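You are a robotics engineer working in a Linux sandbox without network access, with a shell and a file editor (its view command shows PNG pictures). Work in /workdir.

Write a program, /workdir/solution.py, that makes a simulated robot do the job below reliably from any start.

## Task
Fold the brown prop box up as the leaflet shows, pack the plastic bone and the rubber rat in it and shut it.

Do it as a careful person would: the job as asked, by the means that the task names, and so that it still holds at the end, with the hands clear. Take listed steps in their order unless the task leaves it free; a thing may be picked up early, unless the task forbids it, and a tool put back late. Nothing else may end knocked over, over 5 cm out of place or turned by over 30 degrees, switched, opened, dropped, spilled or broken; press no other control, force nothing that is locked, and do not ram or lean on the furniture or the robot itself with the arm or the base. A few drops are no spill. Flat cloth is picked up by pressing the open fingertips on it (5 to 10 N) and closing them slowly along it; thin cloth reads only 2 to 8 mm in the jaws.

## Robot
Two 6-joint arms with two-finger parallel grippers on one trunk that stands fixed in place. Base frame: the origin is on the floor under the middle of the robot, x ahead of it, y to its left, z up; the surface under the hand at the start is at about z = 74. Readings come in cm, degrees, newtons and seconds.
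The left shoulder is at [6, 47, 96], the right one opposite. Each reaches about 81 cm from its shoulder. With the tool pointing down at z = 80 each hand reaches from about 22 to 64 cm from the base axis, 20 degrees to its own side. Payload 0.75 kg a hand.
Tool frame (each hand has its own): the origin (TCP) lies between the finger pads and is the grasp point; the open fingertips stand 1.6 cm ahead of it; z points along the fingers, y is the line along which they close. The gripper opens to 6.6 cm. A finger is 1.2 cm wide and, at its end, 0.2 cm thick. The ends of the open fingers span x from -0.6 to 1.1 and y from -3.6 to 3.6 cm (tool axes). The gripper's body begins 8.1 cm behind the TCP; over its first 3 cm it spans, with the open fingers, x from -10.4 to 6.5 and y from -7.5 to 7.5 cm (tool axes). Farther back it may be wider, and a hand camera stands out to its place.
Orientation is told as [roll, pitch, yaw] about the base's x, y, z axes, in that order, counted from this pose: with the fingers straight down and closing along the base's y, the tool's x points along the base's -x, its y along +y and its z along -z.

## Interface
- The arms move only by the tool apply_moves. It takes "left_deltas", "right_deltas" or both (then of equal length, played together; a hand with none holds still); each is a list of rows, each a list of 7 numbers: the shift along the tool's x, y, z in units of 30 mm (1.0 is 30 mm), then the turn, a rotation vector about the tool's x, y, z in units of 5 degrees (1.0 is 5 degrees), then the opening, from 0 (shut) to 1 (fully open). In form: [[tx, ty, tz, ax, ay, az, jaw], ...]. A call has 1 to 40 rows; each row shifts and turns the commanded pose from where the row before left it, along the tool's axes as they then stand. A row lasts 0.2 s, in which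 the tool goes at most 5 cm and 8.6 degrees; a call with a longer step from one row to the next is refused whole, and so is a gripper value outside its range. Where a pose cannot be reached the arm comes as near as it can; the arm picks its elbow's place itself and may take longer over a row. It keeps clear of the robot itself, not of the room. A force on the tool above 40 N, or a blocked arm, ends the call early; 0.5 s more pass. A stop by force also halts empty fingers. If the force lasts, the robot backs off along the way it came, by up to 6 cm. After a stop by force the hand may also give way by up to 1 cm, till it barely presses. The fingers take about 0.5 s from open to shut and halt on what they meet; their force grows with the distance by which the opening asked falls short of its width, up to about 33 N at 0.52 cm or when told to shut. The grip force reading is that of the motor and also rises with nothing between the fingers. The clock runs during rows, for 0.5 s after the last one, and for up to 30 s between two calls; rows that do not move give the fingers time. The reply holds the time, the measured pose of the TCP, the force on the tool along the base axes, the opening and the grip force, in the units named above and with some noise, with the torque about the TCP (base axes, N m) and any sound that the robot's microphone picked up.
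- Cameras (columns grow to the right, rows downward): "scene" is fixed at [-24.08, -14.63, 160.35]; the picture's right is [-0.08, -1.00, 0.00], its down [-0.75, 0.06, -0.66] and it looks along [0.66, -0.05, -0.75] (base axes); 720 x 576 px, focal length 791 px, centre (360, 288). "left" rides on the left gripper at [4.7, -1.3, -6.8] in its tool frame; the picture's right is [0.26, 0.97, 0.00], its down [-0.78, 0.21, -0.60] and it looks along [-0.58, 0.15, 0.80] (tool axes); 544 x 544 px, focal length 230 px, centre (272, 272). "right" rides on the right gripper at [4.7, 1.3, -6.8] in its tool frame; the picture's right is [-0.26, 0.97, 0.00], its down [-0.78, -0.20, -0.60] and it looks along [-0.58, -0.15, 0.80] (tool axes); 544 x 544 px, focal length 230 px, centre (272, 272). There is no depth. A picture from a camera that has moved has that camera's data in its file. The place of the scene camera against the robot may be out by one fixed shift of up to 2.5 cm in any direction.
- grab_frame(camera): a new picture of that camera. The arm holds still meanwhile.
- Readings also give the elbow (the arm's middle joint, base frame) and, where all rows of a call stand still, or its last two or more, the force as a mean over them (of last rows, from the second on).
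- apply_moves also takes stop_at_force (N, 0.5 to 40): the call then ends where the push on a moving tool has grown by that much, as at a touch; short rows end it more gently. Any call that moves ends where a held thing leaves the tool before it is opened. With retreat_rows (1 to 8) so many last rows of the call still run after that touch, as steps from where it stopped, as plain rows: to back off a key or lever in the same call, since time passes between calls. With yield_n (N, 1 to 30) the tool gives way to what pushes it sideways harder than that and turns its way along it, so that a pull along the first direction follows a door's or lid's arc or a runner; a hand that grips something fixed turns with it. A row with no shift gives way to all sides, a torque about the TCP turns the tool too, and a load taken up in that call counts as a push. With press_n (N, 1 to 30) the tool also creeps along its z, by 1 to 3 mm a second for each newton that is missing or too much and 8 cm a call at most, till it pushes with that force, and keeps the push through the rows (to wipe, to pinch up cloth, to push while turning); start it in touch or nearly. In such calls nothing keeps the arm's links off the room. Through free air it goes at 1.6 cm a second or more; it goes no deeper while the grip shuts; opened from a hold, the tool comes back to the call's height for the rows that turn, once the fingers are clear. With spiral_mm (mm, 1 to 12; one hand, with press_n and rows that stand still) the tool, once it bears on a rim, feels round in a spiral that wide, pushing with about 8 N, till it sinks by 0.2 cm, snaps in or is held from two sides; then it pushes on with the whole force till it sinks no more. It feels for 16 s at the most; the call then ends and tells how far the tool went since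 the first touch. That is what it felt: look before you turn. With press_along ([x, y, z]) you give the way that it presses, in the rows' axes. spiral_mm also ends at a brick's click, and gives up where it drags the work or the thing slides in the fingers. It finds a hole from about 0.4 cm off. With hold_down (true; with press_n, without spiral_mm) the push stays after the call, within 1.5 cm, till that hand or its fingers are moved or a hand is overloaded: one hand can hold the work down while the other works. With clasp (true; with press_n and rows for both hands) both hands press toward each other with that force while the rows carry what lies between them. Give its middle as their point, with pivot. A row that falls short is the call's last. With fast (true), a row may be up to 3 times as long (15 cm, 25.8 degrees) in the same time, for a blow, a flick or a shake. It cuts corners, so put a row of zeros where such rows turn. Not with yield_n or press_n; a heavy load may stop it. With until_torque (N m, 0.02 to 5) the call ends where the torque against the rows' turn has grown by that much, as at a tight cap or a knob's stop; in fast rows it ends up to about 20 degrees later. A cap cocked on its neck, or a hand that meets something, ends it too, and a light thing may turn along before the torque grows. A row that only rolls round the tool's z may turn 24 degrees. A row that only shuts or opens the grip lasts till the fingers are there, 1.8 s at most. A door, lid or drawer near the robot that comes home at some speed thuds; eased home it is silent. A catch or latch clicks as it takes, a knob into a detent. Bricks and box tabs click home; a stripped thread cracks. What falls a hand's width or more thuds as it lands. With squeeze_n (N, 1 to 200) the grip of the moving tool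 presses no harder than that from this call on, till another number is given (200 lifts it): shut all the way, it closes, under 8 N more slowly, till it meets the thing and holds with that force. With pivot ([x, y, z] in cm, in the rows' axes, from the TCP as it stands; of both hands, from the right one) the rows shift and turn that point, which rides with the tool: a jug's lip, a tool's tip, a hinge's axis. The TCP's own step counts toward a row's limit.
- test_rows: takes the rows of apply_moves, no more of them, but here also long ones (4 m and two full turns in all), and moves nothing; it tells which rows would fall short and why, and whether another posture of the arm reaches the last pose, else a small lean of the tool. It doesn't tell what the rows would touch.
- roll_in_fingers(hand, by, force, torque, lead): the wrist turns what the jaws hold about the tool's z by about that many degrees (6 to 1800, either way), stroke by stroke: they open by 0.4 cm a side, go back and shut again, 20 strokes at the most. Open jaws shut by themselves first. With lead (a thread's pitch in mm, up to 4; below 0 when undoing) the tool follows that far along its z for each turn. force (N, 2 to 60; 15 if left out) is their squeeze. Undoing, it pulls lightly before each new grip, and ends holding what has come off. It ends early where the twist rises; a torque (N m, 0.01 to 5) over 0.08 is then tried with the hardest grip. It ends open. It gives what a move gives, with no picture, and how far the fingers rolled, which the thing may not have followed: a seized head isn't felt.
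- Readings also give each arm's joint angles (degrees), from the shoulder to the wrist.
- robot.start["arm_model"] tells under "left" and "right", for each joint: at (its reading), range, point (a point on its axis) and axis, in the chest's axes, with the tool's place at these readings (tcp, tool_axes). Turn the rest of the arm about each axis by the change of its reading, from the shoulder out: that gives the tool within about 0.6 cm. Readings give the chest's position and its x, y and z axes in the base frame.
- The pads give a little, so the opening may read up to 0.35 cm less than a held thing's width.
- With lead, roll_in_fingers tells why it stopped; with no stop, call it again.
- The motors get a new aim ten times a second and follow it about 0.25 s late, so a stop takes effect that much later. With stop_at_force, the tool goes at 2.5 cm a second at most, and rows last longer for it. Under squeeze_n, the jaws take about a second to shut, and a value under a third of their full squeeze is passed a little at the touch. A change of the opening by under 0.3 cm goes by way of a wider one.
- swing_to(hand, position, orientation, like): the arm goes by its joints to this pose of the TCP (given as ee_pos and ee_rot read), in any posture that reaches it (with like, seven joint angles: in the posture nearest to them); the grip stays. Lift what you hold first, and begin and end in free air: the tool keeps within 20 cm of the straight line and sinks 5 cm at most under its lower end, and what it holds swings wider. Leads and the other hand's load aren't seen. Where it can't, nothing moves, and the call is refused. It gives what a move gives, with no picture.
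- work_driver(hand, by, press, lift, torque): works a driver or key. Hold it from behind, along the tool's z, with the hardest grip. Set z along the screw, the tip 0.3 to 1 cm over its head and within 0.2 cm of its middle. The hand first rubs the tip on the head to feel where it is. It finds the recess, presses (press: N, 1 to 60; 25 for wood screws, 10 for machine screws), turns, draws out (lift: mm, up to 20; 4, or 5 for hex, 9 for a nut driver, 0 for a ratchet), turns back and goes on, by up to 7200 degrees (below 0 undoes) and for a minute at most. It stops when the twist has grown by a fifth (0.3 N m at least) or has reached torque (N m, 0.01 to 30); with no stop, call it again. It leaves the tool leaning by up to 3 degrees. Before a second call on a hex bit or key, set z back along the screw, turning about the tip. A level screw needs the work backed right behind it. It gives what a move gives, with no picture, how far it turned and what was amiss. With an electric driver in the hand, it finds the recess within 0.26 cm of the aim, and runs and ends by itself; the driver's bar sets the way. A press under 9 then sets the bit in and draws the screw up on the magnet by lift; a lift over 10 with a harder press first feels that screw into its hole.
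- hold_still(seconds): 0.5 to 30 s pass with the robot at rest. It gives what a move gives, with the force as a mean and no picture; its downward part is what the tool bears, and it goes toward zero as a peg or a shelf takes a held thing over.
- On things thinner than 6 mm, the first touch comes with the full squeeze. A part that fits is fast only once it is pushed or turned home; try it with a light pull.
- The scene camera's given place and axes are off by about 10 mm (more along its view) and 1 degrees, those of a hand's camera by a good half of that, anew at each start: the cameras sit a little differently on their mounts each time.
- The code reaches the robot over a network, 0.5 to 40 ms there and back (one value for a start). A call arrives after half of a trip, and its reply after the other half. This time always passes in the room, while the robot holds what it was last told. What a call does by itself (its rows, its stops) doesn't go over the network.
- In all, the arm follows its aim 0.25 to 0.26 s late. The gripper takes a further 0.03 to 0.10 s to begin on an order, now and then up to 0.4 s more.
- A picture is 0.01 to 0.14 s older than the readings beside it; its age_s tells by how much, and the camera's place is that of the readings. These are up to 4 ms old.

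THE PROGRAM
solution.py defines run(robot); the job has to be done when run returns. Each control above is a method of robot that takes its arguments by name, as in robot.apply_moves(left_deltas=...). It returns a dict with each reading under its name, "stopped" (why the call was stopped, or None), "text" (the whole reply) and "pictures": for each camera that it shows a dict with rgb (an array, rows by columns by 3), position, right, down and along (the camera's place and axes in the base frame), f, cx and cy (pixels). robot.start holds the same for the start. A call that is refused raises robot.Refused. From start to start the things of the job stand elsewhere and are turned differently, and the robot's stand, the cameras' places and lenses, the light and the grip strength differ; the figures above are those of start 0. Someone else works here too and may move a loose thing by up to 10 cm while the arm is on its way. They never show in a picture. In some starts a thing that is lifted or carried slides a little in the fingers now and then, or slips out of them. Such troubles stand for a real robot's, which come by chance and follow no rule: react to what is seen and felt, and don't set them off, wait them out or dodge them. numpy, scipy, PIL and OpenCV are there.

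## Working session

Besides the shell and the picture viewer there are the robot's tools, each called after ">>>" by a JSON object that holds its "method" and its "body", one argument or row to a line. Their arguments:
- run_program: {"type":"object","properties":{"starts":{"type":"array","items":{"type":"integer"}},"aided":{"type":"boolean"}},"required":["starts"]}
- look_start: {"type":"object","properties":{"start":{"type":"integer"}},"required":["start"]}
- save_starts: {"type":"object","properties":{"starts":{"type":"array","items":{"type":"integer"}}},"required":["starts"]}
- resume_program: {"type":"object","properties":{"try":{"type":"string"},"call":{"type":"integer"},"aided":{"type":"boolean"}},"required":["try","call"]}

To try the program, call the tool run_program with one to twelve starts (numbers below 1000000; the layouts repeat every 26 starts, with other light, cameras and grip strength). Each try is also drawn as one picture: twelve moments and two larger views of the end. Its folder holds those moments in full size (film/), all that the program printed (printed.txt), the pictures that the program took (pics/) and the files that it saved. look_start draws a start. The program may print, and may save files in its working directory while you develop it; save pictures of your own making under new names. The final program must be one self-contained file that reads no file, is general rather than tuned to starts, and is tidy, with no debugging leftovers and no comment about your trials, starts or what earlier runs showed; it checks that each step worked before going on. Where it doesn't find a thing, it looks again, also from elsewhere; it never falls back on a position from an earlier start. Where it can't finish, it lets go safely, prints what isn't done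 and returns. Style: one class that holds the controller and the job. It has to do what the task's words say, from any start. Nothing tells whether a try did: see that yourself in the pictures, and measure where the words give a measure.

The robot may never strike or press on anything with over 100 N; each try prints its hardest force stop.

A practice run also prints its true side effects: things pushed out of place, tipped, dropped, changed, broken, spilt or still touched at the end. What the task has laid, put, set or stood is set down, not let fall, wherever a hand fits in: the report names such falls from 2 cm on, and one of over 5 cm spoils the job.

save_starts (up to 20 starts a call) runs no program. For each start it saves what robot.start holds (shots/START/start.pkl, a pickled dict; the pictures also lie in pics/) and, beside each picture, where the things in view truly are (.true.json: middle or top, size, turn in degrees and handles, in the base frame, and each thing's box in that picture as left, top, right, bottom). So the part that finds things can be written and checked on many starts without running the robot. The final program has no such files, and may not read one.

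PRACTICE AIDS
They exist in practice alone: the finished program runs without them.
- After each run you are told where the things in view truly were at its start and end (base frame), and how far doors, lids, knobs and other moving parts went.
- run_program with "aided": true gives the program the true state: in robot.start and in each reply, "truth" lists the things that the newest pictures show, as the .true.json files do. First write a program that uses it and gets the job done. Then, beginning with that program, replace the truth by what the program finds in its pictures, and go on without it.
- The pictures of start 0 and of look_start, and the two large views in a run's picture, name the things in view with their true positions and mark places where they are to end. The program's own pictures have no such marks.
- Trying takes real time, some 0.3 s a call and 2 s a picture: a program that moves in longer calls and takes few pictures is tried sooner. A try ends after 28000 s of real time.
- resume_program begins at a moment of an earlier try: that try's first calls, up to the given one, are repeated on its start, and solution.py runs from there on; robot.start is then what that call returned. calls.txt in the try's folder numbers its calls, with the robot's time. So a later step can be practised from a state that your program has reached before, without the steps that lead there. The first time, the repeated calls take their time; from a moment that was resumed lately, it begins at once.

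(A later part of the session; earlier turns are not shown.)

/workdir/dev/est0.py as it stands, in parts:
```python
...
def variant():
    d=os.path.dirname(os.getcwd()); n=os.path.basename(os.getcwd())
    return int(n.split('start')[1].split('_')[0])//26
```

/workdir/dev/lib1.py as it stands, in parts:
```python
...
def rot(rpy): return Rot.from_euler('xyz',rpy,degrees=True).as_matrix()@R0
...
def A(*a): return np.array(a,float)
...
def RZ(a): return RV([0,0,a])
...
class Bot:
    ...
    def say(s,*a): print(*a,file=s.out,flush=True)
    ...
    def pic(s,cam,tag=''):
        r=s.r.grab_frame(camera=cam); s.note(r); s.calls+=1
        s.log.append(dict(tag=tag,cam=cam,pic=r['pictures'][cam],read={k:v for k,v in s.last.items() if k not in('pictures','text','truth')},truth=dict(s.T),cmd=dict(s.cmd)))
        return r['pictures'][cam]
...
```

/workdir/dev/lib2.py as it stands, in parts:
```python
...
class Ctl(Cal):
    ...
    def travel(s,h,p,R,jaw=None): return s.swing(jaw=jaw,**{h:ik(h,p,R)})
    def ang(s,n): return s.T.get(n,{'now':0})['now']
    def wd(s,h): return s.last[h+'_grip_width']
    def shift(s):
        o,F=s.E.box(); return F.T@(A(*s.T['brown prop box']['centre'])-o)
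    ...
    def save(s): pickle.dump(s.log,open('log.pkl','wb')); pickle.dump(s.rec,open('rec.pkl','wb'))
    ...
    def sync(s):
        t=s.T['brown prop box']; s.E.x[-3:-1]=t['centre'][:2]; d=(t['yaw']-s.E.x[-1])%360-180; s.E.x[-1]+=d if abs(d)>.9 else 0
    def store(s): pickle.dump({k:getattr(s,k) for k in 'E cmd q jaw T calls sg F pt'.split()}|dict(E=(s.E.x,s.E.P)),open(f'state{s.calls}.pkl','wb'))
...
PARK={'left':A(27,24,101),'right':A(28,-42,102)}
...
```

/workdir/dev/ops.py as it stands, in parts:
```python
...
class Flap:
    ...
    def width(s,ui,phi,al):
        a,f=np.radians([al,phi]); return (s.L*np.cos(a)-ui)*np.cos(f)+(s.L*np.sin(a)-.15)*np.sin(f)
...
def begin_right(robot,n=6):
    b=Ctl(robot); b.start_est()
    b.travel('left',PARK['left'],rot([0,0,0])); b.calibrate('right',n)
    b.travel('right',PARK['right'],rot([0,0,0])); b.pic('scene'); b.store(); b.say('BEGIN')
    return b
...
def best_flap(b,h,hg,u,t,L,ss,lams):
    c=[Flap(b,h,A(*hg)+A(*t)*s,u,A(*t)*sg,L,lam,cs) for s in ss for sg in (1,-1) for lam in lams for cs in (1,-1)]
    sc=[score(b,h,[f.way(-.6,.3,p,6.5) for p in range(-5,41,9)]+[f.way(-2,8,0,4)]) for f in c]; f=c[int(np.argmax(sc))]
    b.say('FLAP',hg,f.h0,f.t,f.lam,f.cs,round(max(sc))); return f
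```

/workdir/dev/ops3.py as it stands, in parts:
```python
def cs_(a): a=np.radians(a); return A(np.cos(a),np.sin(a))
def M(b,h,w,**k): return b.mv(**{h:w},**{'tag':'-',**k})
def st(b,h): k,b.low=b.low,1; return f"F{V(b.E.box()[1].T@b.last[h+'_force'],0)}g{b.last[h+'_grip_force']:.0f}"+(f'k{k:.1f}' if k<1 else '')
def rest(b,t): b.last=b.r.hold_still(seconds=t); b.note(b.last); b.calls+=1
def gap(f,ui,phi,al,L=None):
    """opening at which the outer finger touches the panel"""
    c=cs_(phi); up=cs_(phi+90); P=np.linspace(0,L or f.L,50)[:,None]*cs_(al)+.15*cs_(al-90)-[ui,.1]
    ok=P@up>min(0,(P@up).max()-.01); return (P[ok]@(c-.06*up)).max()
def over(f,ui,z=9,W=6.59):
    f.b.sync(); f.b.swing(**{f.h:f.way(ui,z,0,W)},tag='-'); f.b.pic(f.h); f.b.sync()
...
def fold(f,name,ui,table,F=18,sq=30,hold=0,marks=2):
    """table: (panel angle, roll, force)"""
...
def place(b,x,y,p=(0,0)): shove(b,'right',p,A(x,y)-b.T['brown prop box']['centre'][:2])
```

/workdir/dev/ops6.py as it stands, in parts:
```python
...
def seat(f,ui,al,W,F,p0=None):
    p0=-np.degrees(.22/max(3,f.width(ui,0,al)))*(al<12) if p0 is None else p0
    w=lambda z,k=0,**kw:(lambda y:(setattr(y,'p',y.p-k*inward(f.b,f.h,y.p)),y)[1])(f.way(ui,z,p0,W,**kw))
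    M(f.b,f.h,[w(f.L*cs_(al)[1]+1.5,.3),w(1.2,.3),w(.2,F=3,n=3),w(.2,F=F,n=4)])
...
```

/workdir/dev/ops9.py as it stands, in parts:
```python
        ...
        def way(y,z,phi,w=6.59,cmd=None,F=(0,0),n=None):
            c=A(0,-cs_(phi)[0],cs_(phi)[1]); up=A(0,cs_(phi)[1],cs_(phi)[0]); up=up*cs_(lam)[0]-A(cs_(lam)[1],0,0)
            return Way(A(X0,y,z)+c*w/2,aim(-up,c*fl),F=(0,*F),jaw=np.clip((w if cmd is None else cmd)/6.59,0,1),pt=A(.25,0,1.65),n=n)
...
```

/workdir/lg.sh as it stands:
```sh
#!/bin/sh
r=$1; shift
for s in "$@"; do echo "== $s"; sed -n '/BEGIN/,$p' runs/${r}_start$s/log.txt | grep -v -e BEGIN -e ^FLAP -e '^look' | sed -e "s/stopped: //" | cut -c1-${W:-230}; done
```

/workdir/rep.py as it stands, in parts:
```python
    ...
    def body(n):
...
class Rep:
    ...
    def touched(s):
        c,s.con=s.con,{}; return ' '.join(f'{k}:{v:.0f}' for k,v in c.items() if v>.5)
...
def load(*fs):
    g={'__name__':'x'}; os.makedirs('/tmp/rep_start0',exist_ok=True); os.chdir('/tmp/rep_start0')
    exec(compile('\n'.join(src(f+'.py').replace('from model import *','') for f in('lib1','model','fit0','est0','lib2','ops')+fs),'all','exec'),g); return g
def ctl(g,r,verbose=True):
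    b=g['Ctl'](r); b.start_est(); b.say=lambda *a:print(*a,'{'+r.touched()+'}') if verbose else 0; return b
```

```bash
cd /workdir; cat > dev/ops10.py <<'E'
def chord(b,name):
    if name!='roll': return b.ang(name)
    c=cs_(b.ang('inner wall')); return b.ang('wall top')+np.degrees(np.arctan2(4.58*c[1],.68+4.58*c[0]))
def wi(b,look=True):
    if look: b.pic('right')
    return f"{b.ang('wall top'):.0f}/{b.ang('inner wall'):.0f}"+(f"/f{b.ang('front wall'):.0f}" if b.ang('front wall')>3 else '')
def stroke2(f,name,sq=10,F=18,top=42,hold=4,bite=1.2,dh=0,clear=.65,deep=-2.6):
    b,h=f.b,f.h; b.sync(); al=chord(b,name); ui=max(deep,f.L*cs_(al)[0]+clear+.2*(al<8)-6.59)
    w0=f.width(ui,0,al); p0=-np.degrees(.22/w0)*(al<12); w0=f.width(ui,p0,al); W=min(6.59,w0+1)
    seat(f,ui,al,W,F,p0)
    M(b,h,[f.way(ui,.2,p0,w0,w0,F,n=3),f.way(ui,.2,p0,w0,w0-bite,F,n=1),f.way(ui,.2,p0,w0,w0-bite,F,n=5)],squeeze_n=sq,step=9); w1=b.wd(h); g1=b.last[h+'_grip_force']
    h0=f.L*cs_(al)[1]; ws=[]
    for phi in np.r_[p0+2,p0+4,np.linspace(p0+7,top,11)]:
        hh=np.interp(phi,[0,top],[h0,max(min(h0,1.2),h0-dh)])
        a=phi+np.degrees(np.arcsin(min(.95,(hh-ui*cs_(phi)[1])/f.L))); w=f.width(ui,phi,a); ws.append(f.way(ui,.2,phi,w,max(0,w-bite),F*np.interp(phi,[10,top],[1,.8]),n=1))
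    M(b,h,ws); out=f'[{al:.0f} ui{ui:.1f} w{w1-w0:.1f}g{g1:.0f},{b.wd(h)-w:.1f} {wi(b)} c{chord(b,name):.0f}/{a:.0f} d{b.shift()@f.u:.1f}{st(b,h)}'
    if hold: rest(b,hold)
    r=.55*(a-25); W=min(6.59,gap(f,ui,0,r)+1.2)
    ws=[f.way(ui,.2,top,w,F=F*.8,n=1),f.way(ui,.2,top,W,F=F*.8,n=4),f.way(ui,.2,top/2,W,F=F/2)]
    M(b,h,ws+[f.way(ui,.2,top/2,W,F=F/2,n=2),f.way(ui,1.2,top/2,W,n=3),f.way(ui,6,0,W)],learn=0)
    b.say(f'#{b.calls}',name,out,'] ->',wi(b))
def curl2(b,s1,s2,bite,dh,go=50):
    f=best_flap(b,'right',(0,13.56),(0,1),(1,0),5.22,(0,),(12,17)); over(f,-1)
    for k in range(7):
        a=chord(b,'roll')
        if a>=go: break
        if a<17: stroke2(f,'roll',sq=s1,F=21)
        else: stroke2(f,'roll',sq=s2,F=16,bite=bite,dh=dh)
    else: return
    fold(f,'roll',max(-3.6,f.L*cs_(a)[0]-5.9),[(90,1,14),(105,20,14),(120,34,14),(140,36,14)],F=14,hold=6,marks=3); b.say(wi(b))
E
cat > dev/e23.py <<'E'
def run(robot):
    b=begin_right(robot); v=variant()%4; b.cap=43
    try:
        place(b,41,-25)
        curl2(b,*[(8,4,1.2,0),(8,7,.15,1.5),(10,5,1.2,0),(6.5,6,.25,1.5)][v])
    except RuntimeError as e: b.say(e)
    b.travel('right',PARK['right'],rot([0,0,0])); b.pic('scene'); b.store(); b.save()
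E
cat > r4.py <<'E'
from rep import *
g=load('ops3','ops4','ops5','ops6','ops7','ops9','ops10')
for a in [(8,4,1.2,0),(8,7,.15,1.5)]:
    r=Rep((41,-25,-9),{},err=1); b=ctl(g,r); b.cap=43; b.store=lambda:0
    g['curl2'](b,*a)
E
time python r4.py | cut -c1-250; ./mk.sh dev/ops3.py dev/ops4.py dev/ops5.py dev/ops6.py dev/ops7.py dev/ops9.py dev/ops10.py dev/e23.py
```

```text
FLAP (0, 13.56) [ 0.   13.56  0.  ] [-1. -0.  0.] 12 -1 -1 {}
#8 roll [-0 ui-0.5 w-0.2g8,-1.2 10/32 c39/46 d-0.7F(-2,3,25)g2 ] -> 6/13 {rFmax:45 rF1/t:18 rF-1/fw:21 rF1/iw:15 rF-1/wt:28}
#15 roll [17 ui-1.0 w-0.0g4,-0.7 17/34 c47/67 d-0.9F(-1,3,23)g4 ] -> 9/18 {rF-1/fw:21 rF1/iw:16 rF-1/wt:19}
#22 roll [25 ui-1.2 w-0.1g4,-0.9 18/52 c64/77 d-1.1F(0,2,23)g4 ] -> 10/31 {rF-1/fw:20 rF1/iw:10 rF-1/wt:21}
#29 roll [37 ui-1.8 w-0.6g4,-1.2 75/39 c110/99 d-0.0F(0,1,22)g0 ] -> 44/31 {rFmax:38 rF-1/fw:33 rF1/iw:8}
#37 fold roll -3.6 74.6: 93:93F(15,14,2)g3d-0.4z0.1 117:118F(18,12,1)g0d-0.4z0.2 140:124F(-1,3,25)g2d-1.0z0.2 -> wt=51 iw=31 B(-0.1,-1.5)1 {rF-1/fw:20 rF1/iw:9 rF1/wt:7}
51/31 {}
FLAP (0, 13.56) [ 0.   13.56  0.  ] [-1. -0.  0.] 12 -1 -1 {}
#8 roll [-0 ui-0.5 w-0.2g8,-1.2 10/32 c39/46 d-0.7F(-2,3,25)g2 ] -> 6/13 {rFmax:45 rF1/t:18 rF-1/fw:21 rF1/iw:15 rF-1/wt:28}
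#15 roll [17 ui-1.0 w-0.1g3,-0.2 10/13 c22/63 d-0.4F(-2,0,25)g0 ] -> 10/13 {rF-1/fw:21 rF1/iw:9}
#22 roll [22 ui-1.1 w-0.1g2,-0.2 15/13 c26/64 d-0.5F(-2,0,26)g0 ] -> 14/13 {rF-1/fw:20 rF1/iw:12}
#29 roll [26 ui-1.3 w-0.1g1,-0.2 17/13 c29/65 d-0.6F(-2,0,25)g0 ] -> 17/13 {rF-1/fw:20 rF1/iw:10}
#36 roll [29 ui-1.4 w-0.1g1,-0.2 48/22 c68/66 d-0.0F(-2,0,25)g0 ] -> 27/13 {rF-1/fw:19 rF1/iw:8}
#43 roll [39 ui-1.9 w-0.1g1,-0.2 60/22 c79/77 d-0.0F(-1,0,26)g0 ] -> 35/13 {rF-1/fw:22 rF1/iw:6}
#50 roll [46 ui-2.3 w-0.1g1,-0.2 72/22 c91/89 d-0.0F(-1,0,26)g0 ] -> 42/13 {rF-1/fw:19 rF1/iw:7}
real	0m43.920s
user	0m43.524s
sys	0m0.114s
```

>>> {"method": "run_program", "body": {
  "starts": [15,41,67,93],
  "aided": true
}}

```text
start 15: the program ran to its end; ended at 215 s after 73 calls; force stops 0; side effects: none; picture: runs/036_start15/film.png
truly, at the start (base frame, cm): brown prop box middle [40.5, -20.6, 74.1], turned 171.0 degrees; plastic bone middle [35.2, 7.5, 75.2], turned -18.0 degrees; brown prop box inside top [40.4, -20.7, 74.3], turned 171.0 degrees; rubber rat middle [54.8, 8.9, 75.3], turned -136.0 degrees; brown prop box right side middle [30.0, -18.8, 74.1], turned to 0.0 degrees (shut 90.0, open 0.0); brown prop box right front ear middle [31.8, -7.7, 74.1], turned to -0.0 degrees (shut 90.0, open 0.0); brown prop box front wall middle [42.3, -9.6, 74.1], turned to -0.0 degrees (shut 90.0, open 0.0); brown prop box wall top middle [42.7, -6.8, 74.1], turned to -0.0 degrees (shut 90.0, open 0.0); brown prop box right back ear middle [28.2, -29.8, 74.1], turned to 0.0 degrees (shut 90.0, open 0.0); brown prop box inner wall middle [43.2, -4.1, 74.1], turned to 0.0 degrees (shut 90.0, open 0.0); brown prop box back wall middle [38.6, -31.5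, 74.1], turned to -0.0 degrees (shut 90.0, open 0.0); brown prop box left side middle [50.9, -22.3, 74.1], turned to 0.0 degrees (shut 90.0, open 0.0); brown prop box left front ear middle [52.8, -11.2, 74.1], turned to -0.0 degrees (shut 90.0, open 0.0); brown prop box left back ear middle [49.1, -33.2, 74.1], turned to 0.0 degrees (shut 90.0, open 0.0); brown prop box right lid wing middle [27.4, -40.8, 74.1], turned to 0.0 degrees (shut 90.0, open 0.0); brown prop box lid middle [36.9, -42.0, 74.1], turned to 0.0 degrees (shut 90.0, open 0.0)
truly, at the end (base frame, cm): brown prop box middle [40.9, -31.3, 74.2], turned 178.0 degrees; plastic bone middle [35.2, 7.5, 75.2], turned -18.0 degrees; brown prop box inside top [40.9, -31.5, 74.3], turned 178.0 degrees; rubber rat middle [54.8, 8.9, 75.3], turned -136.0 degrees; brown prop box right back ear middle [29.8, -41.9, 74.2], turned to 0.1 degrees (shut 90.0, open 0.0); brown prop box right side middle [30.3, -30.9, 74.2], turned to 0.1 degrees (shut 90.0, open 0.0); brown prop box right lid wing middle [30.3, -52.9, 74.2], turned to 0.1 degrees (shut 90.0, open 0.0); brown prop box back wall middle [40.4, -42.4, 74.1], turned to -0.0 degrees (shut 90.0, open 0.0); brown prop box lid middle [39.9, -53.0, 74.1], turned to 0.0 degrees (shut 90.0, open 0.0); brown prop box right front ear middle [30.7, -19.6, 74.2], turned to 0.2 degrees (shut 90.0, open 0.0); brown prop box left back ear middle [51.0, -42.8, 74.2], turned to 0.0 degrees (shut 90.0, open 0.0); brown prop box lid flap middle [39.5, -63.1, 74.2], turned to 0.0 degrees (shut 90.0, open 0.0); brown prop box left lid wing middle [49.5, -53.7, 74.2], turned to 0.0 degrees (shut 90.0, open 0.0); brown prop box inner wall middle [41.5, -17.1, 77.2], turned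 to 1.4 degrees (shut 90.0, open 0.0); brown prop box front wall middle [41.3, -20.2, 74.2], turned to -0.0 degrees (shut 90.0, open 0.0); brown prop box left side middle [51.5, -31.8, 74.2], turned to 0.1 degrees (shut 90.0, open 0.0)
truly, parts that move: brown prop box right side turns from 90 (shut) to 0 (open) degrees: 0 at the start, 0 to 0.1 on the way, 0.1 at the end; brown prop box right front ear turns from 90 (shut) to 0 (open) degrees: -0 at the start, -0 to 0.3 on the way, 0.2 at the end; brown prop box front wall turns from 90 (shut) to 0 (open) degrees: -0 at the start, -0.2 to -0 on the way, -0 at the end; brown prop box wall top turns from 90 (shut) to 0 (open) degrees: -0 at the start, -0 to 131.6 on the way, 76.2 at the end; brown prop box right back ear turns from 90 (shut) to 0 (open) degrees: 0 at the start, 0 to 0.1 on the way, 0.1 at the end; brown prop box inner wall turns from 90 (shut) to 0 (open) degrees: 0 at the start, -1.3 to 13.7 on the way, 1.4 at the end; brown prop box back wall turns from 90 (shut) to 0 (open) degrees: -0 at the start, -0.1 to -0 on the way, -0 at the end; brown prop box left side turns from 90 (shut) to 0 (open) degrees: 0 at the start, 0 to 0.1 on the way, 0.1 at the end

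start 41: the program ran to its end; ended at 206 s after 72 calls; force stops 0; side effects: none; picture: runs/036_start41/film.png
truly, at the start (base frame, cm): brown prop box middle [40.5, -20.6, 74.1], turned 171.0 degrees; plastic bone middle [35.2, 7.5, 75.2], turned -18.0 degrees; brown prop box inside top [40.4, -20.7, 74.3], turned 171.0 degrees; rubber rat middle [54.8, 8.9, 75.3], turned -136.0 degrees; brown prop box left back ear middle [49.1, -33.2, 74.1], turned to 0.0 degrees (shut 90.0, open 0.0); brown prop box back wall middle [38.6, -31.5, 74.1], turned to -0.0 degrees (shut 90.0, open 0.0); brown prop box left side middle [50.9, -22.3, 74.1], turned to 0.0 degrees (shut 90.0, open 0.0); brown prop box left lid wing middle [46.3, -43.9, 74.1], turned to 0.0 degrees (shut 90.0, open 0.0); brown prop box lid middle [36.9, -42.0, 74.1], turned to 0.0 degrees (shut 90.0, open 0.0); brown prop box right back ear middle [28.2, -29.8, 74.1], turned to 0.0 degrees (shut 90.0, open 0.0); brown prop box right side middle [30.0, -18.8, 74.1], turned to 0.0 degrees (shut 90.0, open 0.0); brown prop box left front ear middle [52.8, -11.2, 74.1], turned to -0.0 degrees (shut 90.0, open 0.0); brown prop box right lid wing middle [27.4, -40.8, 74.1], turned to 0.0 degrees (shut 90.0, open 0.0); brown prop box front wall middle [42.3, -9.6, 74.1], turned to -0.0 degrees (shut 90.0, open 0.0); brown prop box lid flap middle [35.3, -52.0, 74.1], turned to 0.0 degrees (shut 90.0, open 0.0); brown prop box wall top middle [42.7, -6.8, 74.1], turned to -0.0 degrees (shut 90.0, open 0.0)
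truly, at the end (base frame, cm): brown prop box middle [41.3, -29.6, 74.2], turned 178.0 degrees; brown prop box inside top [41.3, -29.8, 74.3], turned 178.0 degrees; rubber rat middle [54.8, 8.9, 75.3], turned -136.0 degrees; brown prop box right back ear middle [30.3, -40.3, 74.2], turned to 0.0 degrees (shut 90.0, open 0.0); brown prop box right lid wing middle [30.9, -51.3, 74.2], turned to 0.0 degrees (shut 90.0, open 0.0); brown prop box back wall middle [40.9, -40.8, 74.2], turned to -0.0 degrees (shut 90.0, open 0.0); brown prop box right side middle [30.6, -29.3, 74.2], turned to 0.1 degrees (shut 90.0, open 0.0); brown prop box lid middle [40.5, -51.3, 74.1], turned to 0.0 degrees (shut 90.0, open 0.0); brown prop box lid flap middle [40.1, -61.5, 74.1], turned to 0.0 degrees (shut 90.0, open 0.0); brown prop box left back ear middle [51.5, -41.1, 74.2], turned to 0.0 degrees (shut 90.0, open 0.0); brown prop box right front ear middle [31.1, -18.0, 74.2], turned to 0.2 degrees (shut 90.0, open 0.0); brown prop box left lid wing middle [50.1, -52.0, 74.2], turned to 0.0 degrees (shut 90.0, open 0.0); brown prop box left side middle [51.9, -30.0, 74.2], turned to 0.0 degrees (shut 90.0, open 0.0); brown prop box front wall middle [41.6, -18.5, 74.2], turned to -0.0 degrees (shut 90.0, open 0.0); brown prop box wall top middle [41.7, -15.7, 74.2], turned to 11.0 degrees (shut 90.0, open 0.0); brown prop box inner wall middle [41.8, -13.3, 75.4], turned to 17.0 degrees (shut 90.0, open 0.0)
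truly, parts that move: brown prop box left back ear turns from 90 (shut) to 0 (open) degrees: 0 at the start, 0 to 0.1 on the way, 0 at the end; brown prop box back wall turns from 90 (shut) to 0 (open) degrees: -0 at the start, -0 to -0 on the way, -0 at the end; brown prop box left side turns from 90 (shut) to 0 (open) degrees: 0 at the start, 0 to 0 on the way, 0 at the end; brown prop box left lid wing turns from 90 (shut) to 0 (open) degrees: 0 at the start, 0 to 0 on the way, 0 at the end; brown prop box lid turns from 90 (shut) to 0 (open) degrees: 0 at the start, 0 to 0 on the way, 0 at the end; brown prop box right back ear turns from 90 (shut) to 0 (open) degrees: 0 at the start, 0 to 0.1 on the way, 0 at the end; brown prop box right side turns from 90 (shut) to 0 (open) degrees: 0 at the start, 0 to 0.1 on the way, 0.1 at the end; brown prop box left front ear turns from 90 (shut) to 0 (open) degrees: -0 at the start, -0 to 0.2 on the way, 0.2 at the end

start 67: the program ran to its end; ended at 203 s after 73 calls; force stops 0; side effects: none; picture: runs/036_start67/film.png
truly, at the start (base frame, cm): brown prop box middle [40.5, -20.6, 74.1], turned 171.0 degrees; plastic bone middle [35.2, 7.5, 75.2], turned -18.0 degrees; brown prop box inside top [40.4, -20.7, 74.3], turned 171.0 degrees; rubber rat middle [54.8, 8.9, 75.3], turned -136.0 degrees; brown prop box right side middle [30.0, -18.8, 74.1], turned to 0.0 degrees (shut 90.0, open 0.0); brown prop box back wall middle [38.6, -31.5, 74.1], turned to -0.0 degrees (shut 90.0, open 0.0); brown prop box right back ear middle [28.2, -29.8, 74.1], turned to 0.0 degrees (shut 90.0, open 0.0); brown prop box front wall middle [42.3, -9.6, 74.1], turned to -0.0 degrees (shut 90.0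, open 0.0); brown prop box right front ear middle [31.8, -7.7, 74.1], turned to -0.0 degrees (shut 90.0, open 0.0); brown prop box left side middle [50.9, -22.3, 74.1], turned to 0.0 degrees (shut 90.0, open 0.0); brown prop box wall top middle [42.7, -6.8, 74.1], turned to -0.0 degrees (shut 90.0, open 0.0); brown prop box left back ear middle [49.1, -33.2, 74.1], turned to 0.0 degrees (shut 90.0, open 0.0); brown prop box inner wall middle [43.2, -4.1, 74.1], turned to 0.0 degrees (shut 90.0, open 0.0); brown prop box left front ear middle [52.8, -11.2, 74.1], turned to -0.0 degrees (shut 90.0, open 0.0); brown prop box lid middle [36.9, -42.0, 74.1], turned to 0.0 degrees (shut 90.0, open 0.0); brown prop box right lid wing middle [27.4, -40.8, 74.1], turned to 0.0 degrees (shut 90.0, open 0.0)
truly, at the end (base frame, cm): brown prop box middle [41.3, -32.3, 74.2], turned 179.0 degrees; plastic bone middle [35.2, 7.5, 75.2], turned -18.0 degrees; brown prop box inside top [41.3, -32.4, 74.3], turned 179.0 degrees; rubber rat middle [54.8, 8.9, 75.3], turned -136.0 degrees; brown prop box right back ear middle [30.5, -43.1, 74.2], turned to 0.1 degrees (shut 90.0, open 0.0); brown prop box right side middle [30.7, -32.1, 74.2], turned to 0.1 degrees (shut 90.0, open 0.0); brown prop box right lid wing middle [31.3, -54.1, 74.2], turned to 0.0 degrees (shut 90.0, open 0.0); brown prop box back wall middle [41.1, -43.4, 74.2], turned to -0.0 degrees (shut 90.0, open 0.0); brown prop box lid middle [40.9, -54.0, 74.1], turned to 0.0 degrees (shut 90.0, open 0.0); brown prop box right front ear middle [30.9, -20.8, 74.2], turned to 0.3 degrees (shut 90.0, open 0.0); brown prop box left back ear middle [51.7, -43.5, 74.2], turned to 0.1 degrees (shut 90.0, open 0.0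); brown prop box front wall middle [41.5, -21.1, 74.1], turned to -0.0 degrees (shut 90.0, open 0.0); brown prop box inner wall middle [41.5, -17.7, 76.7], turned to 72.4 degrees (shut 90.0, open 0.0); brown prop box lid flap middle [40.7, -64.1, 74.2], turned to 0.0 degrees (shut 90.0, open 0.0); brown prop box left side middle [51.9, -32.4, 74.2], turned to 0.1 degrees (shut 90.0, open 0.0); brown prop box left lid wing middle [50.5, -54.5, 74.2], turned to 0.0 degrees (shut 90.0, open 0.0)
truly, parts that move: brown prop box right side turns from 90 (shut) to 0 (open) degrees: 0 at the start, 0 to 0.1 on the way, 0.1 at the end; brown prop box back wall turns from 90 (shut) to 0 (open) degrees: -0 at the start, -0.2 to 0.1 on the way, -0 at the end; brown prop box right back ear turns from 90 (shut) to 0 (open) degrees: 0 at the start, 0 to 0.1 on the way, 0.1 at the end; brown prop box front wall turns from 90 (shut) to 0 (open) degrees: -0 at the start, -1.1 to -0 on the way, -0 at the end; brown prop box right front ear turns from 90 (shut) to 0 (open) degrees: -0 at the start, -0 to 0.3 on the way, 0.3 at the end; brown prop box left side turns from 90 (shut) to 0 (open) degrees: 0 at the start, 0 to 0.1 on the way, 0.1 at the end; brown prop box wall top turns from 90 (shut) to 0 (open) degrees: -0 at the start, -0 to 24.3 on the way, 10.8 at the end; brown prop box left back ear turns from 90 (shut) to 0 (open) degrees: 0 at the start, 0 to 0.1 on the way, 0.1 at the end

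start 93: the program ran to its end; ended at 191 s after 72 calls; force stops 0; side effects: none; picture: runs/036_start93/film.png
truly, at the start (base frame, cm): brown prop box middle [40.5, -20.6, 74.1], turned 171.0 degrees; plastic bone middle [35.2, 7.5, 75.2], turned -18.0 degrees; brown prop box inside top [40.4, -20.7, 74.3], turned 171.0 degrees; rubber rat middle [54.8, 8.9, 75.3], turned -136.0 degrees; brown prop box back wall middle [38.6, -31.5, 74.1], turned to -0.0 degrees (shut 90.0, open 0.0); brown prop box left side middle [50.9, -22.3, 74.1], turned to 0.0 degrees (shut 90.0, open 0.0); brown prop box right side middle [30.0, -18.8, 74.1], turned to 0.0 degrees (shut 90.0, open 0.0); brown prop box left back ear middle [49.1, -33.2, 74.1], turned to 0.0 degrees (shut 90.0, open 0.0); brown prop box front wall middle [42.3, -9.6, 74.1], turned to -0.0 degrees (shut 90.0, open 0.0); brown prop box right back ear middle [28.2, -29.8, 74.1], turned to 0.0 degrees (shut 90.0, open 0.0); brown prop box inner wall middle [43.2, -4.1, 74.1], turned to 0.0 degrees (shut 90.0, open 0.0); brown prop box wall top middle [42.7, -6.8, 74.1], turned to -0.0 degrees (shut 90.0, open 0.0); brown prop box right front ear middle [31.8, -7.7, 74.1], turned to -0.0 degrees (shut 90.0, open 0.0); brown prop box left front ear middle [52.8, -11.2, 74.1], turned to -0.0 degrees (shut 90.0, open 0.0); brown prop box lid middle [36.9, -42.0, 74.1], turned to 0.0 degrees (shut 90.0, open 0.0); brown prop box left lid wing middle [46.3, -43.9, 74.1], turned to 0.0 degrees (shut 90.0, open 0.0)
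truly, at the end (base frame, cm): brown prop box middle [40.1, -28.7, 74.2], turned 175.0 degrees; plastic bone middle [35.2, 7.5, 75.2], turned -18.0 degrees; brown prop box inside top [40.1, -28.9, 74.3], turned 175.0 degrees; rubber rat middle [54.8, 8.9, 75.3], turned -136.0 degrees; brown prop box right back ear middle [28.6, -38.9, 74.2], turned to 0.0 degrees (shut 90.0, open 0.0); brown prop box right lid wing middle [28.7, -49.9, 74.2], turned to 0.0 degrees (shut 90.0, open 0.0); brown prop box back wall middle [39.2, -39.8, 74.1], turned to 0.0 degrees (shut 90.0, open 0.0); brown prop box lid middle [38.3, -50.4, 74.1], turned to -0.0 degrees (shut 90.0, open 0.0); brown prop box right side middle [29.5, -27.8, 74.2], turned to 0.1 degrees (shut 90.0, open 0.0); brown prop box lid flap middle [37.5, -60.5, 74.1], turned to 0.0 degrees (shut 90.0, open 0.0); brown prop box left back ear middle [49.7, -40.6, 74.2], turned to 0.0 degrees (shut 90.0, open 0.0); brown prop box left lid wing middle [47.8, -51.5, 74.2], turned to 0.0 degrees (shut 90.0, open 0.0); brown prop box right front ear middle [30.4, -16.6, 74.2], turned to 0.1 degrees (shut 90.0, open 0.0); brown prop box left side middle [50.7, -29.6, 74.2], turned to 0.1 degrees (shut 90.0, open 0.0); brown prop box front wall middle [41.0, -17.6, 74.2], turned to -0.0 degrees (shut 90.0, open 0.0); brown prop box wall top middle [41.2, -14.9, 74.3], turned to 29.3 degrees (shut 90.0, open 0.0)
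truly, parts that move: brown prop box back wall turns from 90 (shut) to 0 (open) degrees: -0 at the start, -0 to -0 on the way, 0 at the end; brown prop box left side turns from 90 (shut) to 0 (open) degrees: 0 at the start, 0 to 0.1 on the way, 0.1 at the end; brown prop box right side turns from 90 (shut) to 0 (open) degrees: 0 at the start, 0 to 0.1 on the way, 0.1 at the end; brown prop box left back ear turns from 90 (shut) to 0 (open) degrees: 0 at the start, 0 to 0.1 on the way, 0 at the end; brown prop box front wall turns from 90 (shut) to 0 (open) degrees: -0 at the start, -0.2 to -0 on the way, -0 at the end; brown prop box right back ear turns from 90 (shut) to 0 (open) degrees: 0 at the start, 0 to 0.1 on the way, 0 at the end; brown prop box inner wall turns from 90 (shut) to 0 (open) degrees: 0 at the start, -1 to 13.5 on the way, 0.4 at the end; brown prop box wall top turns from 90 (shut) to 0 (open) degrees: -0 at the start, -0 to 55 on the way, 29.3 at the end
```

```bash
cd /workdir; W=220 ./lg.sh 036 15 41 67 93
```

```text
== 15
#19 shove (0.0,0.0,0.0) (1.2,-4.3,0.0) 14  B(1.0,-2.9)-1
#27 roll [-0 ui-0.5 w0.0g6,-1.2 8/-1 c7/46 d-0.7F(-1,2,5)g0 ] -> 8/-1
#34 roll [7 ui-0.6 w0.0g8,-0.3 42/14 c54/53 d-0.3F(6,10,17)g6 ] -> 20/-1
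#41 roll [19 ui-1.0 w-0.1g4,-0.5 50/12 c60/68 d-0.9F(3,5,17)g3 ] -> 24/0
#48 roll [25 ui-1.2 w0.1g4,-0.5 57/11 c66/77 d-1.1F(4,6,17)g3 ] -> 30/0
#55 roll [30 ui-1.4 w-0.7g3,-0.6 64/12 c74/85 d-1.2F(4,6,18)g4 ] -> 35/1
#62 roll [35 ui-1.7 w-0.2g2,-1.4 96/8 c103/95 d-0.2F(4,7,13)g0 ] -> 53/1
#70 fold roll -2.9 54.6: 83:83F(13,14,1)g0d0.3z-0.1 112:111F(11,10,2)g0d-0.1z-0.0 140:136F(7,7,16)g0d-0.1z0.0 -> wt=76 B(0.1,-0.7)1
76/1
#72  r (-11.2,-11.5,25.5) e(0.1,0.2,-0.5) F(11,4,3) w6.6 |  B(0.1,-0.7)1 
== 41
#19 shove (0.0,0.0,0.0) (1.2,-4.3,0.0) 14  B(0.8,-2.6)-1
#27 roll [-0 ui-0.5 w0.1g8,-1.2 1/-1 c0/46 d-0.1F(3,6,4)g0 ] -> 1/-0
#34 roll [1 ui-0.5 w0.1g7,-1.0 6/-1 c6/47 d-0.5F(6,6,-2)g0 ] -> 6/-1
#41 roll [5 ui-0.5 w-0.1g7,-0.6 28/23 c48/51 d-0.5F(8,9,19)g7 ] -> 9/8
#48 roll [16 ui-0.9 w-0.3g6,-0.8 28/34 c57/66 d-0.9F(3,6,19)g6 ] -> 9/17
  !52 r (-0.1,14.8,2.1) e(-0.1,0.4,0.0) F(1,1,1) w5.7 stopped in row 15 (right): the held thing left the tool
#55 roll [24 ui-1.2 w0.0g3,0.1 11/17 c26/64 d-0.2F(1,1,1)g0 ] -> 11/17
#62 roll [26 ui-1.2 w-0.1g2,-0.1 11/17 c25/65 d-0.7F(4,7,16)g0 ] -> 11/17
#69 roll [25 ui-1.2 w-0.1g3,-0.3 25/37 c57/65 d-0.5F(5,9,14)g5 ] -> 11/17
#71  r (-11.7,-13.8,25.9) e(-0.1,-0.1,-0.1) F(10,4,4) w6.6 | wt=11 iw=17 B(0.1,-0.9)1 
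== 67
#19 shove (0.0,0.0,0.0) (1.2,-4.3,0.0) 14  B(0.9,-2.8)-1
#27 roll [0 ui-0.5 w-0.0g8,-1.0 23/22 c42/46 d-1.0F(8,10,6)g6 ] -> 6/7
#34 roll [12 ui-0.8 w-0.1g8,-0.7 22/36 c53/61 d-0.9F(-2,4,21)g8 ] -> 7/17
#41 roll [22 ui-1.1 w-1.2g1,-0.7 20/43 c58/73 d-1.1F(6,7,16)g4 ] -> 7/22
#48 roll [26 ui-1.2 w-1.1g0,-1.1 16/55 c65/79 d-1.2F(3,7,17)g4 ] -> 6/29
#55 roll [32 ui-1.5 w-1.2g3,-1.2 21/75 c88/88 d-0.4F(6,10,18)g0 ] -> 10/43
#62 roll [48 ui-2.4 w-1.1g2,-1.2 24/106 c122/114 d0.0F(9,6,12)g0 ] -> 11/61
#70 fold roll -3.6 71.5: 91:92F(13,13,2)g3d-0.4z-0.1 116:118F(2,3,21)g0d-0.6z-0.0 140:144F(9,8,18)g0d-0.6z-0.0 -> wt=11 iw=72 B(0.1,-1.3)1
11/72
#72  r (-12.1,-11.2,25.8) e(-0.3,0.0,-0.2) F(11,4,3) w6.2 |  B(0.1,-1.3)1 
== 93
#19 shove (0.0,0.0,0.0) (1.2,-4.3,0.0) 14  B(0.5,-2.0)-1
#27 roll [-0 ui-0.5 w0.4g7,-0.9 11/-1 c10/46 d-0.5F(3,3,2)g0 ] -> 11/-1
#34 roll [10 ui-0.8 w0.3g7,-0.0 49/14 c61/58 d-0.2F(10,12,8)g5 ] -> 25/-0
#41 roll [25 ui-1.2 w-0.0g4,-0.4 25/1 c26/64 d-0.7F(4,2,17)g0 ] -> 25/1
#48 roll [26 ui-1.2 w-0.3g0,-0.0 49/10 c58/65 d-0.5F(8,6,18)g4 ] -> 25/0
#55 roll [25 ui-1.2 w-0.1g4,-0.4 26/1 c26/65 d-1.1F(4,3,16)g0 ] -> 26/1
#62 roll [26 ui-1.3 w-0.1g2,-0.1 52/11 c62/65 d-0.5F(2,3,17)g4 ] -> 28/0
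#69 roll [28 ui-1.3 w-0.2g0,-0.2 55/10 c64/66 d-0.5F(4,5,17)g3 ] -> 29/0
#71  r (-9.8,-15.0,25.9) e(-0.1,-0.1,-0.1) F(10,4,3) w6.6 | wt=29 B(0.1,-0.9)0 
```

```bash
cd /workdir; cat > r4.py <<'E'
from rep import *
g=load('ops3','ops4','ops5','ops6','ops7','ops9','ops10')
r=Rep((41,-25,-9),{'wall top':25},err=0); b=ctl(g,r); b.cap=43; b.store=lambda:0
f=g['best_flap'](b,'right',(0,13.56),(0,1),(1,0),5.22,(0,),(12,17)); g['over'](f,-1)
run=r.run; k=[0]
def run2(t):
    run(t); k[0]+=1
    if k[0]%5==0 and any('rF' in x and 'max' not in x for x in r.con):
        p=RZ(9)@(r.d.body('base').xpos*100-A(41,-25,74)); 
        print(f"{r.d.time:.1f} y{p[1]:.2f} z{p[2]:.2f} wt{np.degrees(r.d.qpos[r.ad[r.names.index('wall top')]]):.0f} w{r.d.qpos[14]*200:.2f}",r.touched())
r.run=run2
g['stroke2'](f,'roll',sq=4,F=16,bite=1.2,hold=0)
E
time python r4.py | cut -c1-150
```

```text
FLAP (0, 13.56) [ 0.   13.56  0.  ] [-1. -0.  0.] 12 -1 -2 {}
5.2 y-0.00 z0.15 wt25 w6.60 rFmax:39 rF-1/fw:11
5.4 y-0.00 z0.15 wt25 w6.60 rF-1/fw:12
5.6 y-0.00 z0.15 wt25 w6.60 rF-1/fw:13
5.8 y-0.00 z0.15 wt25 w6.59 rF-1/fw:17
6.0 y-0.01 z0.15 wt25 w6.59 rF-1/fw:20
6.2 y-0.01 z0.15 wt25 w6.59 rF-1/fw:20
6.9 y-0.01 z0.15 wt25 w6.59 rF-1/fw:21
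7.1 y-0.01 z0.15 wt25 w6.41 rF-1/fw:18
7.3 y-0.01 z0.15 wt25 w6.20 rF-1/fw:14
7.5 y-0.01 z0.15 wt25 w6.06 rF-1/fw:14 rFmax:39 rF1/iw:5
7.7 y-0.02 z0.15 wt26 w6.04 rF1/iw:5 rF-1/fw:13 rFmax:39
7.9 y-0.02 z0.15 wt26 w6.02 rF1/iw:4 rF-1/fw:12 rFmax:39
8.1 y-0.02 z0.15 wt26 w6.00 rF1/iw:4 rF-1/fw:13 rFmax:38
8.3 y-0.02 z0.15 wt26 w5.98 rF1/iw:4 rF-1/fw:13
8.5 y-0.02 z0.15 wt26 w5.97 rF1/iw:4 rF-1/fw:13
8.7 y-0.03 z0.15 wt26 w5.95 rF1/iw:4 rF-1/fw:13
8.9 y-0.03 z0.15 wt27 w5.93 rF1/iw:4 rF-1/fw:13
9.5 y-0.03 z0.15 wt27 w5.87 rF1/iw:5 rF-1/fw:13
9.7 y-0.04 z0.15 wt29 w5.81 rF1/iw:7 rF-1/fw:12
9.9 y-0.09 z0.15 wt30 w5.69 rF1/iw:8 rF-1/fw:17
10.1 y-0.17 z0.15 wt32 w5.51 rF1/iw:6 rF-1/fw:14
10.3 y-0.26 z0.15 wt35 w5.35 rF1/iw:8 rF-1/fw:16
10.5 y-0.36 z0.15 wt38 w5.17 rF1/iw:7 rF-1/fw:14
10.7 y-0.59 z0.15 wt38 w5.04 rF1/iw:8 rF-1/fw:15
10.9 y-0.91 z0.14 wt34 w4.93 rF1/iw:8 rF-1/fw:16
11.1 y-1.12 z0.14 wt33 w4.80 rF1/iw:10 rF-1/fw:9 rF-1/wt:15
11.3 y-1.18 z0.15 wt34 w4.75 rF1/iw:9 rF-1/fw:4 rF-1/wt:13
11.5 y-1.21 z0.13 wt33 w4.70 rF1/iw:9 rF-1/wt:11
11.7 y-1.25 z0.13 wt34 w4.64 rF1/iw:9 rF-1/wt:14
11.9 y-1.28 z0.15 wt33 w4.57 rF1/iw:9 rF-1/wt:13
12.1 y-1.30 z0.15 wt33 w4.51 rF1/iw:10 rF-1/wt:12
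12.3 y-1.36 z0.15 wt32 w4.42 rF1/iw:11 rF-1/wt:11
13.0 y-1.39 z0.15 wt31 w4.38 rF1/iw:10 rF-1/wt:10 rF-1/iw:2
13.2 y-1.39 z0.15 wt24 w4.98 rF1/iw:5 rF-1/wt:14
13.4 y-1.39 z0.15 wt25 w5.16 rF-1/wt:14
13.6 y-1.39 z0.15 wt25 w5.55 rF-1/fw:5 rF-1/wt:10
13.8 y-1.40 z0.15 wt25 w5.93 rF-1/fw:5 rF-1/wt:8
14.0 y-1.40 z0.15 wt25 w6.31 rF-1/fw:7 rF-1/wt:7
14.2 y-1.40 z0.15 wt25 w6.54 rF-1/fw:7 rF-1/wt:6
14.4 y-1.40 z0.15 wt25 w6.55 rF-1/fw:7 rF-1/wt:4
14.6 y-1.41 z0.15 wt25 w6.54 rF-1/fw:8 rF-1/wt:4
14.8 y-1.41 z0.15 wt25 w6.55 rF-1/fw:8 rF-1/wt:4
15.0 y-1.41 z0.15 wt25 w6.56 rF-1/fw:8 rF-1/wt:3
15.2 y-1.41 z0.15 wt25 w6.57 rF-1/fw:8 rF-1/wt:2
15.4 y-1.41 z0.15 wt25 w6.58 rF-1/fw:7 rF-1/wt:4
15.6 y-1.41 z0.15 wt25 w6.58 rF-1/fw:5 rF-1/wt:4
15.8 y-1.41 z0.15 wt25 w6.58 rF-1/fw:5 rF-1/wt:3
16.0 y-1.42 z0.15 wt25 w6.58 rF-1/fw:5 rF-1/wt:3
16.2 y-1.46 z0.15 wt25 w6.60 rF-1/fw:3 rF-1/wt:1
#7 roll [25 ui-1.2 w-0.1g4,-0.7 31/23 c51/77 d-1.4F(-3,1,24)g4 ] -> 25/7 {rFmax:39}
real	0m4.287s
user	0m4.409s
sys	0m0.052s
```

```bash
cd /workdir; for e in e18 e19 e20 e21; do echo "# $e"; cat dev/$e.py; done; sed -n '/^def run/,$p' runs/027_start15/solution.py | tail -14;  W=200 ./lg.sh 033 15 | head -40
```

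```text
# e18
def run(robot):
    b=Ctl(robot); b.start_est(); b.travel('left',A(24,34,102),rot([0,0,0])); b.travel('left',PARK['left'],rot([0,0,-90])); b.calibrate('right',3)
    place(b,38,-13); b.travel('right',PARK['right'],rot([0,0,0])); b.pic('scene'); b.sync(); b.E.P[-3:,:]=0; b.E.P[:,-3:]=0; b.E.P[-3:,-3:]=np.diag([.05,.05,.3])**2
    h='left'; o,F=b.E.box(); rng=np.random.default_rng(3); k=0
    while k<9:
        R=RV(rng.uniform(0,50)*unit([*rng.normal(size=2),0]))@rot([0,0,rng.uniform(-200,-60)]); look=R@A(-.35,0,.93)
        if look[2]>-.7: continue
        hgt=rng.uniform(8,13); p=o+F@A(rng.uniform(-8,4),rng.uniform(4,14),0)-look/abs(look[2])*hgt*.7; p[2]=74+hgt; q=ik(h,p,R)
        if margin(q)<8 or q[4]<20 or abs(q[3])>90 or q[2]<52 or p[0]<27 or fk(h,q)[3][3][0]>38: continue
        b.travel(h,p,R,jaw=1); b.look(h); k+=1
    b.travel('left',PARK['left'],rot([0,0,-90])); b.store(); b.save()
# e19
def run(robot):
    b=Ctl(robot); b.load('/workdir/runs/027_start15/state271.pkl'); b.say('BEGIN'); b.cap=43
    try:
        place(b,41,-26); prefront(b); b.pic('scene'); b.store()
        carry(b,'right','plastic bone',(55,-14),90)
        turn_to(b,36.5,-7,8); b.pic('scene'); b.store()
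        roll(b)
    except RuntimeError as e: b.say(e)
    b.travel('right',PARK['right'],rot([0,0,0])); b.travel('left',PARK['left'],rot([0,0,-90])); b.pic('scene'); b.store(); b.save()
# e20
def run(robot):
    b=Ctl(robot); b.load('/workdir/runs/025_start15/state222.pkl'); b.say('BEGIN'); b.cap=40; h='right'
    try:
        place(b,41,-25)
        for lam,X,sq,F in((0,0,9,18),(12,0,9,18),(12,0,14,22),(12,4.5,11,20)):
            f=best_flap(b,'right',(X,13.9),(0,1),(1,0),4.92+.28*(X>0),(0,),(lam,)); over(f,-1); ui=-.7; w0=f.L-ui; p0=-2.3
            seat(f,ui,0,6.59,F,p0); out=f'lam{lam} X{X} sq{sq} {st(b,h)}'
            M(b,h,[f.way(ui,.2,p0,w0,w0,F,n=3),f.way(ui,.2,p0,w0,w0-1.2,F,n=1),f.way(ui,.2,p0,w0,w0-1.2,F,n=5)],squeeze_n=sq,step=9); out+=f' w{b.wd(h)-w0:.2f} {st(b,h)}'; b.pic(h)
            for phi in(0,2,4,7,11,16):
                M(b,h,f.way(ui,.2,phi,w0,w0-1.2,F,n=2)); R=b.E.box()[1].T@b.true(h)[1]; out+=f" {phi}/{np.degrees(np.arcsin(abs(R[2,1]))):.1f}:{b.ang('wall top'):.1f}+{b.ang('inner wall'):.1f} w{b.wd(h)-w0:.2f}g{b.last['right_grip_force']:.0f}"
            M(b,h,[f.way(ui,.2,16,6.59,F=F/2,n=4),f.way(ui,1.2,8,6.59,n=3),f.way(ui,6,0,6.59)],learn=0); b.say(out,b.angles())
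    except RuntimeError as e: b.say(e)
    b.save()
# e21
def run(robot):
    b=Ctl(robot); b.load('/workdir/runs/027_start15/state285.pkl'); b.say('BEGIN'); b.cap=43
    try:
        roll(b)
    except RuntimeError as e: b.say(e)
    b.travel('right',PARK['right'],rot([0,0,0])); b.travel('left',PARK['left'],rot([0,0,-90])); b.pic('scene'); b.store(); b.save()
def run(robot):
    b=Ctl(robot); b.load('/workdir/runs/025_start15/state222.pkl'); b.say('BEGIN'); b.cap=43
    try:
        place(b,41,-27); curl(b); b.pic('scene'); b.store()
        carry(b,'right','plastic bone',(55,-14),90)
        turn_to(b,36.5,-7,8); b.pic('scene'); b.store()
        roll(b)
    except RuntimeError as e: b.say(e)
    b.travel('right',PARK['right'],rot([0,0,0])); b.travel('left',PARK['left'],rot([0,0,-90])); b.pic('scene'); b.store(); b.save()
== 15
#301 close l (3.4,6.9,5.5) e(-0.6,-0.2,0.1) F(-9,12,7) w4.9 | rs=79 rfe=89 fw=87 wt=4 rbe=77 iw=67 ls=80 lfe=89 lbe=78 B(0.1,-0.1)0 
#302 vee75 l (3.6,7.4,5.5) e(-0.4,-0.2,0.2) F(1,-1,-9) w3.4 |  B(0.1,-0.1)0 
    F(1,-1,-9)g0 88.2 4.3 67.3
#304 vee90 l (3.6,7.7,4.6) e(-0.4,0.1,-0.3) F(-5,12,7) w3.2 | fw=84 wt=7 iw=91 B(0.1,-0.1)0 
    F(-5,12,7)g1 83.9 7.0 91.6
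#306 vee105 l (3.6,7.3,4.0) e(-0.4,-0.1,-0.3) F(-6,12,7) w3.4 | rs=82 rfe=92 fw=88 iw=101 B(0.1,-0.1)0 
    F(-6,12,7)g1 88.5 7.3 101.1
#308 vee120 l (3.4,7.1,3.3) e(-0.6,-0.1,-0.2) F(-6,14,7) w3.5 | wt=10 iw=110 B(0.1,-0.1)0 
    F(-6,14,7)g1 89.6 10.1 110.3
#310 vee135 l (3.4,6.9,3.0) e(-0.6,-0.4,0.4) F(-7,16,10) w3.4 | ls=83 B(0.1,-0.1)0 
    F(-7,16,10)g2 90.6 12.4 112.1
#312 vee150 l (3.4,7.0,2.9) e(-0.6,-0.4,1.1) F(-10,21,18) w3.1 | wt=15 iw=116 B(0.1,-0.1)0 
    F(-10,21,18)g12 89.7 14.8 115.9
#314 vee162 l (3.5,7.2,2.7) e(-0.5,-0.6,1.7) F(-10,23,23) w2.6 | rs=85 wt=18 iw=120 B(0.1,-0.1)0 
    F(-10,23,23)g16 90.3 18.4 120.4
#317 free r (0.0,-4.3,11.6) e(15.3,27.6,-14.8) F(-3,-3,2) w0.0 | wt=31 iw=124 ls=87 B(0.2,-0.1)-1 stopped in row 1 (left): the held thing left the tool
#318 level l (4.2,8.9,2.8) e(0.0,-3.8,1.4) F(4,-9,0) w2.4 | rs=88 wt=20 B(0.6,1.5)-1 stopped in row 8 (left): the held thing left the tool
    F(4,-9,0)g2 88.7 20.5 123.4
#320 vee172 l (4.2,12.2,2.2) e(0.2,-0.9,1.2) F(-4,9,10) w1.7 | wt=33 iw=129 B(0.7,4.5)-1 
    F(-4,9,10)g4 90.5 33.0 128.8
#322 vee180 l (4.2,12.8,2.0) e(0.2,-0.5,1.1) F(8,-18,1) w1.3 | wt=41 B(0.6,4.9)-1 t1 
    F(8,-18,1)g14 90.5 41.1 127.1
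holder 2.5
axis [-0.43 -0.25  0.87] [-0.83  0.48 -0.28]
#324 over r (-8.8,6.5,15.5) e(0.2,0.1,-0.1) F(-7,-16,-1) w0.0 | wt=46 iw=125 B(0.1,0.3)0 t1 
#325 near r (-6.1,8.0,6.7) e(-0.1,-0.2,-0.3) F(-7,-13,4) w0.0 |  B(0.1,0.3)0 t1 
#327 press3 r (-6.0,8.0,5.3) e(0.0,-0.2,-0.4) F(-7,-14,6) w0.0 |  B(0.0,0.1)0 t1 
    F(-1,2,-2)g9 90.5 47.0 124.4
#329 press10 r (-5.9,8.0,5.3) e(0.1,-0.2,-0.4) F(-4,-10,10) w0.0 |  B(0.0,0.1)0 
    F(0,1,-1)g7 90.5 48.2 123.9
#331 press16 r (-5.9,7.9,5.3) e(0.1,-0.3,-0.4) F(-2,-8,15) w0.0 | wt=51 B(0.0,0.1)0 
    F(-1,1,-1)g4 90.5 51.2 122.3
#333 press22 r (-6.4,7.2,3.3) e(-0.5,-1.0,-2.3) F(-1,-2,0) w0.0 | iw=121 B(0.0,0.2)0 stopped in row 4 (left): the held thing left the tool
    F(3,-3,0)g2 90.4 52.1 121.3
#335 press28 r (-6.7,6.9,3.4) e(-0.7,-1.3,-2.3) F(9,11,2) w0.0 | wt=48 iw=124 B(-0.2,0.2)0 
    F(-5,8,0)g9 90.5 47.7 124.1
#337 press34 r (-6.7,6.8,3.3) e(-0.8,-1.4,-2.3) F(10,15,6) w0.0 | wt=50 B(-0.3,0.2)0 
    F(-4,4,0)g3 90.4 50.5 122.4
#339 up r (-9.1,6.4,15.8) e(0.0,-0.1,0.3) F(9,16,-3) w0.0 |  B(-0.2,0.2)-1 
```

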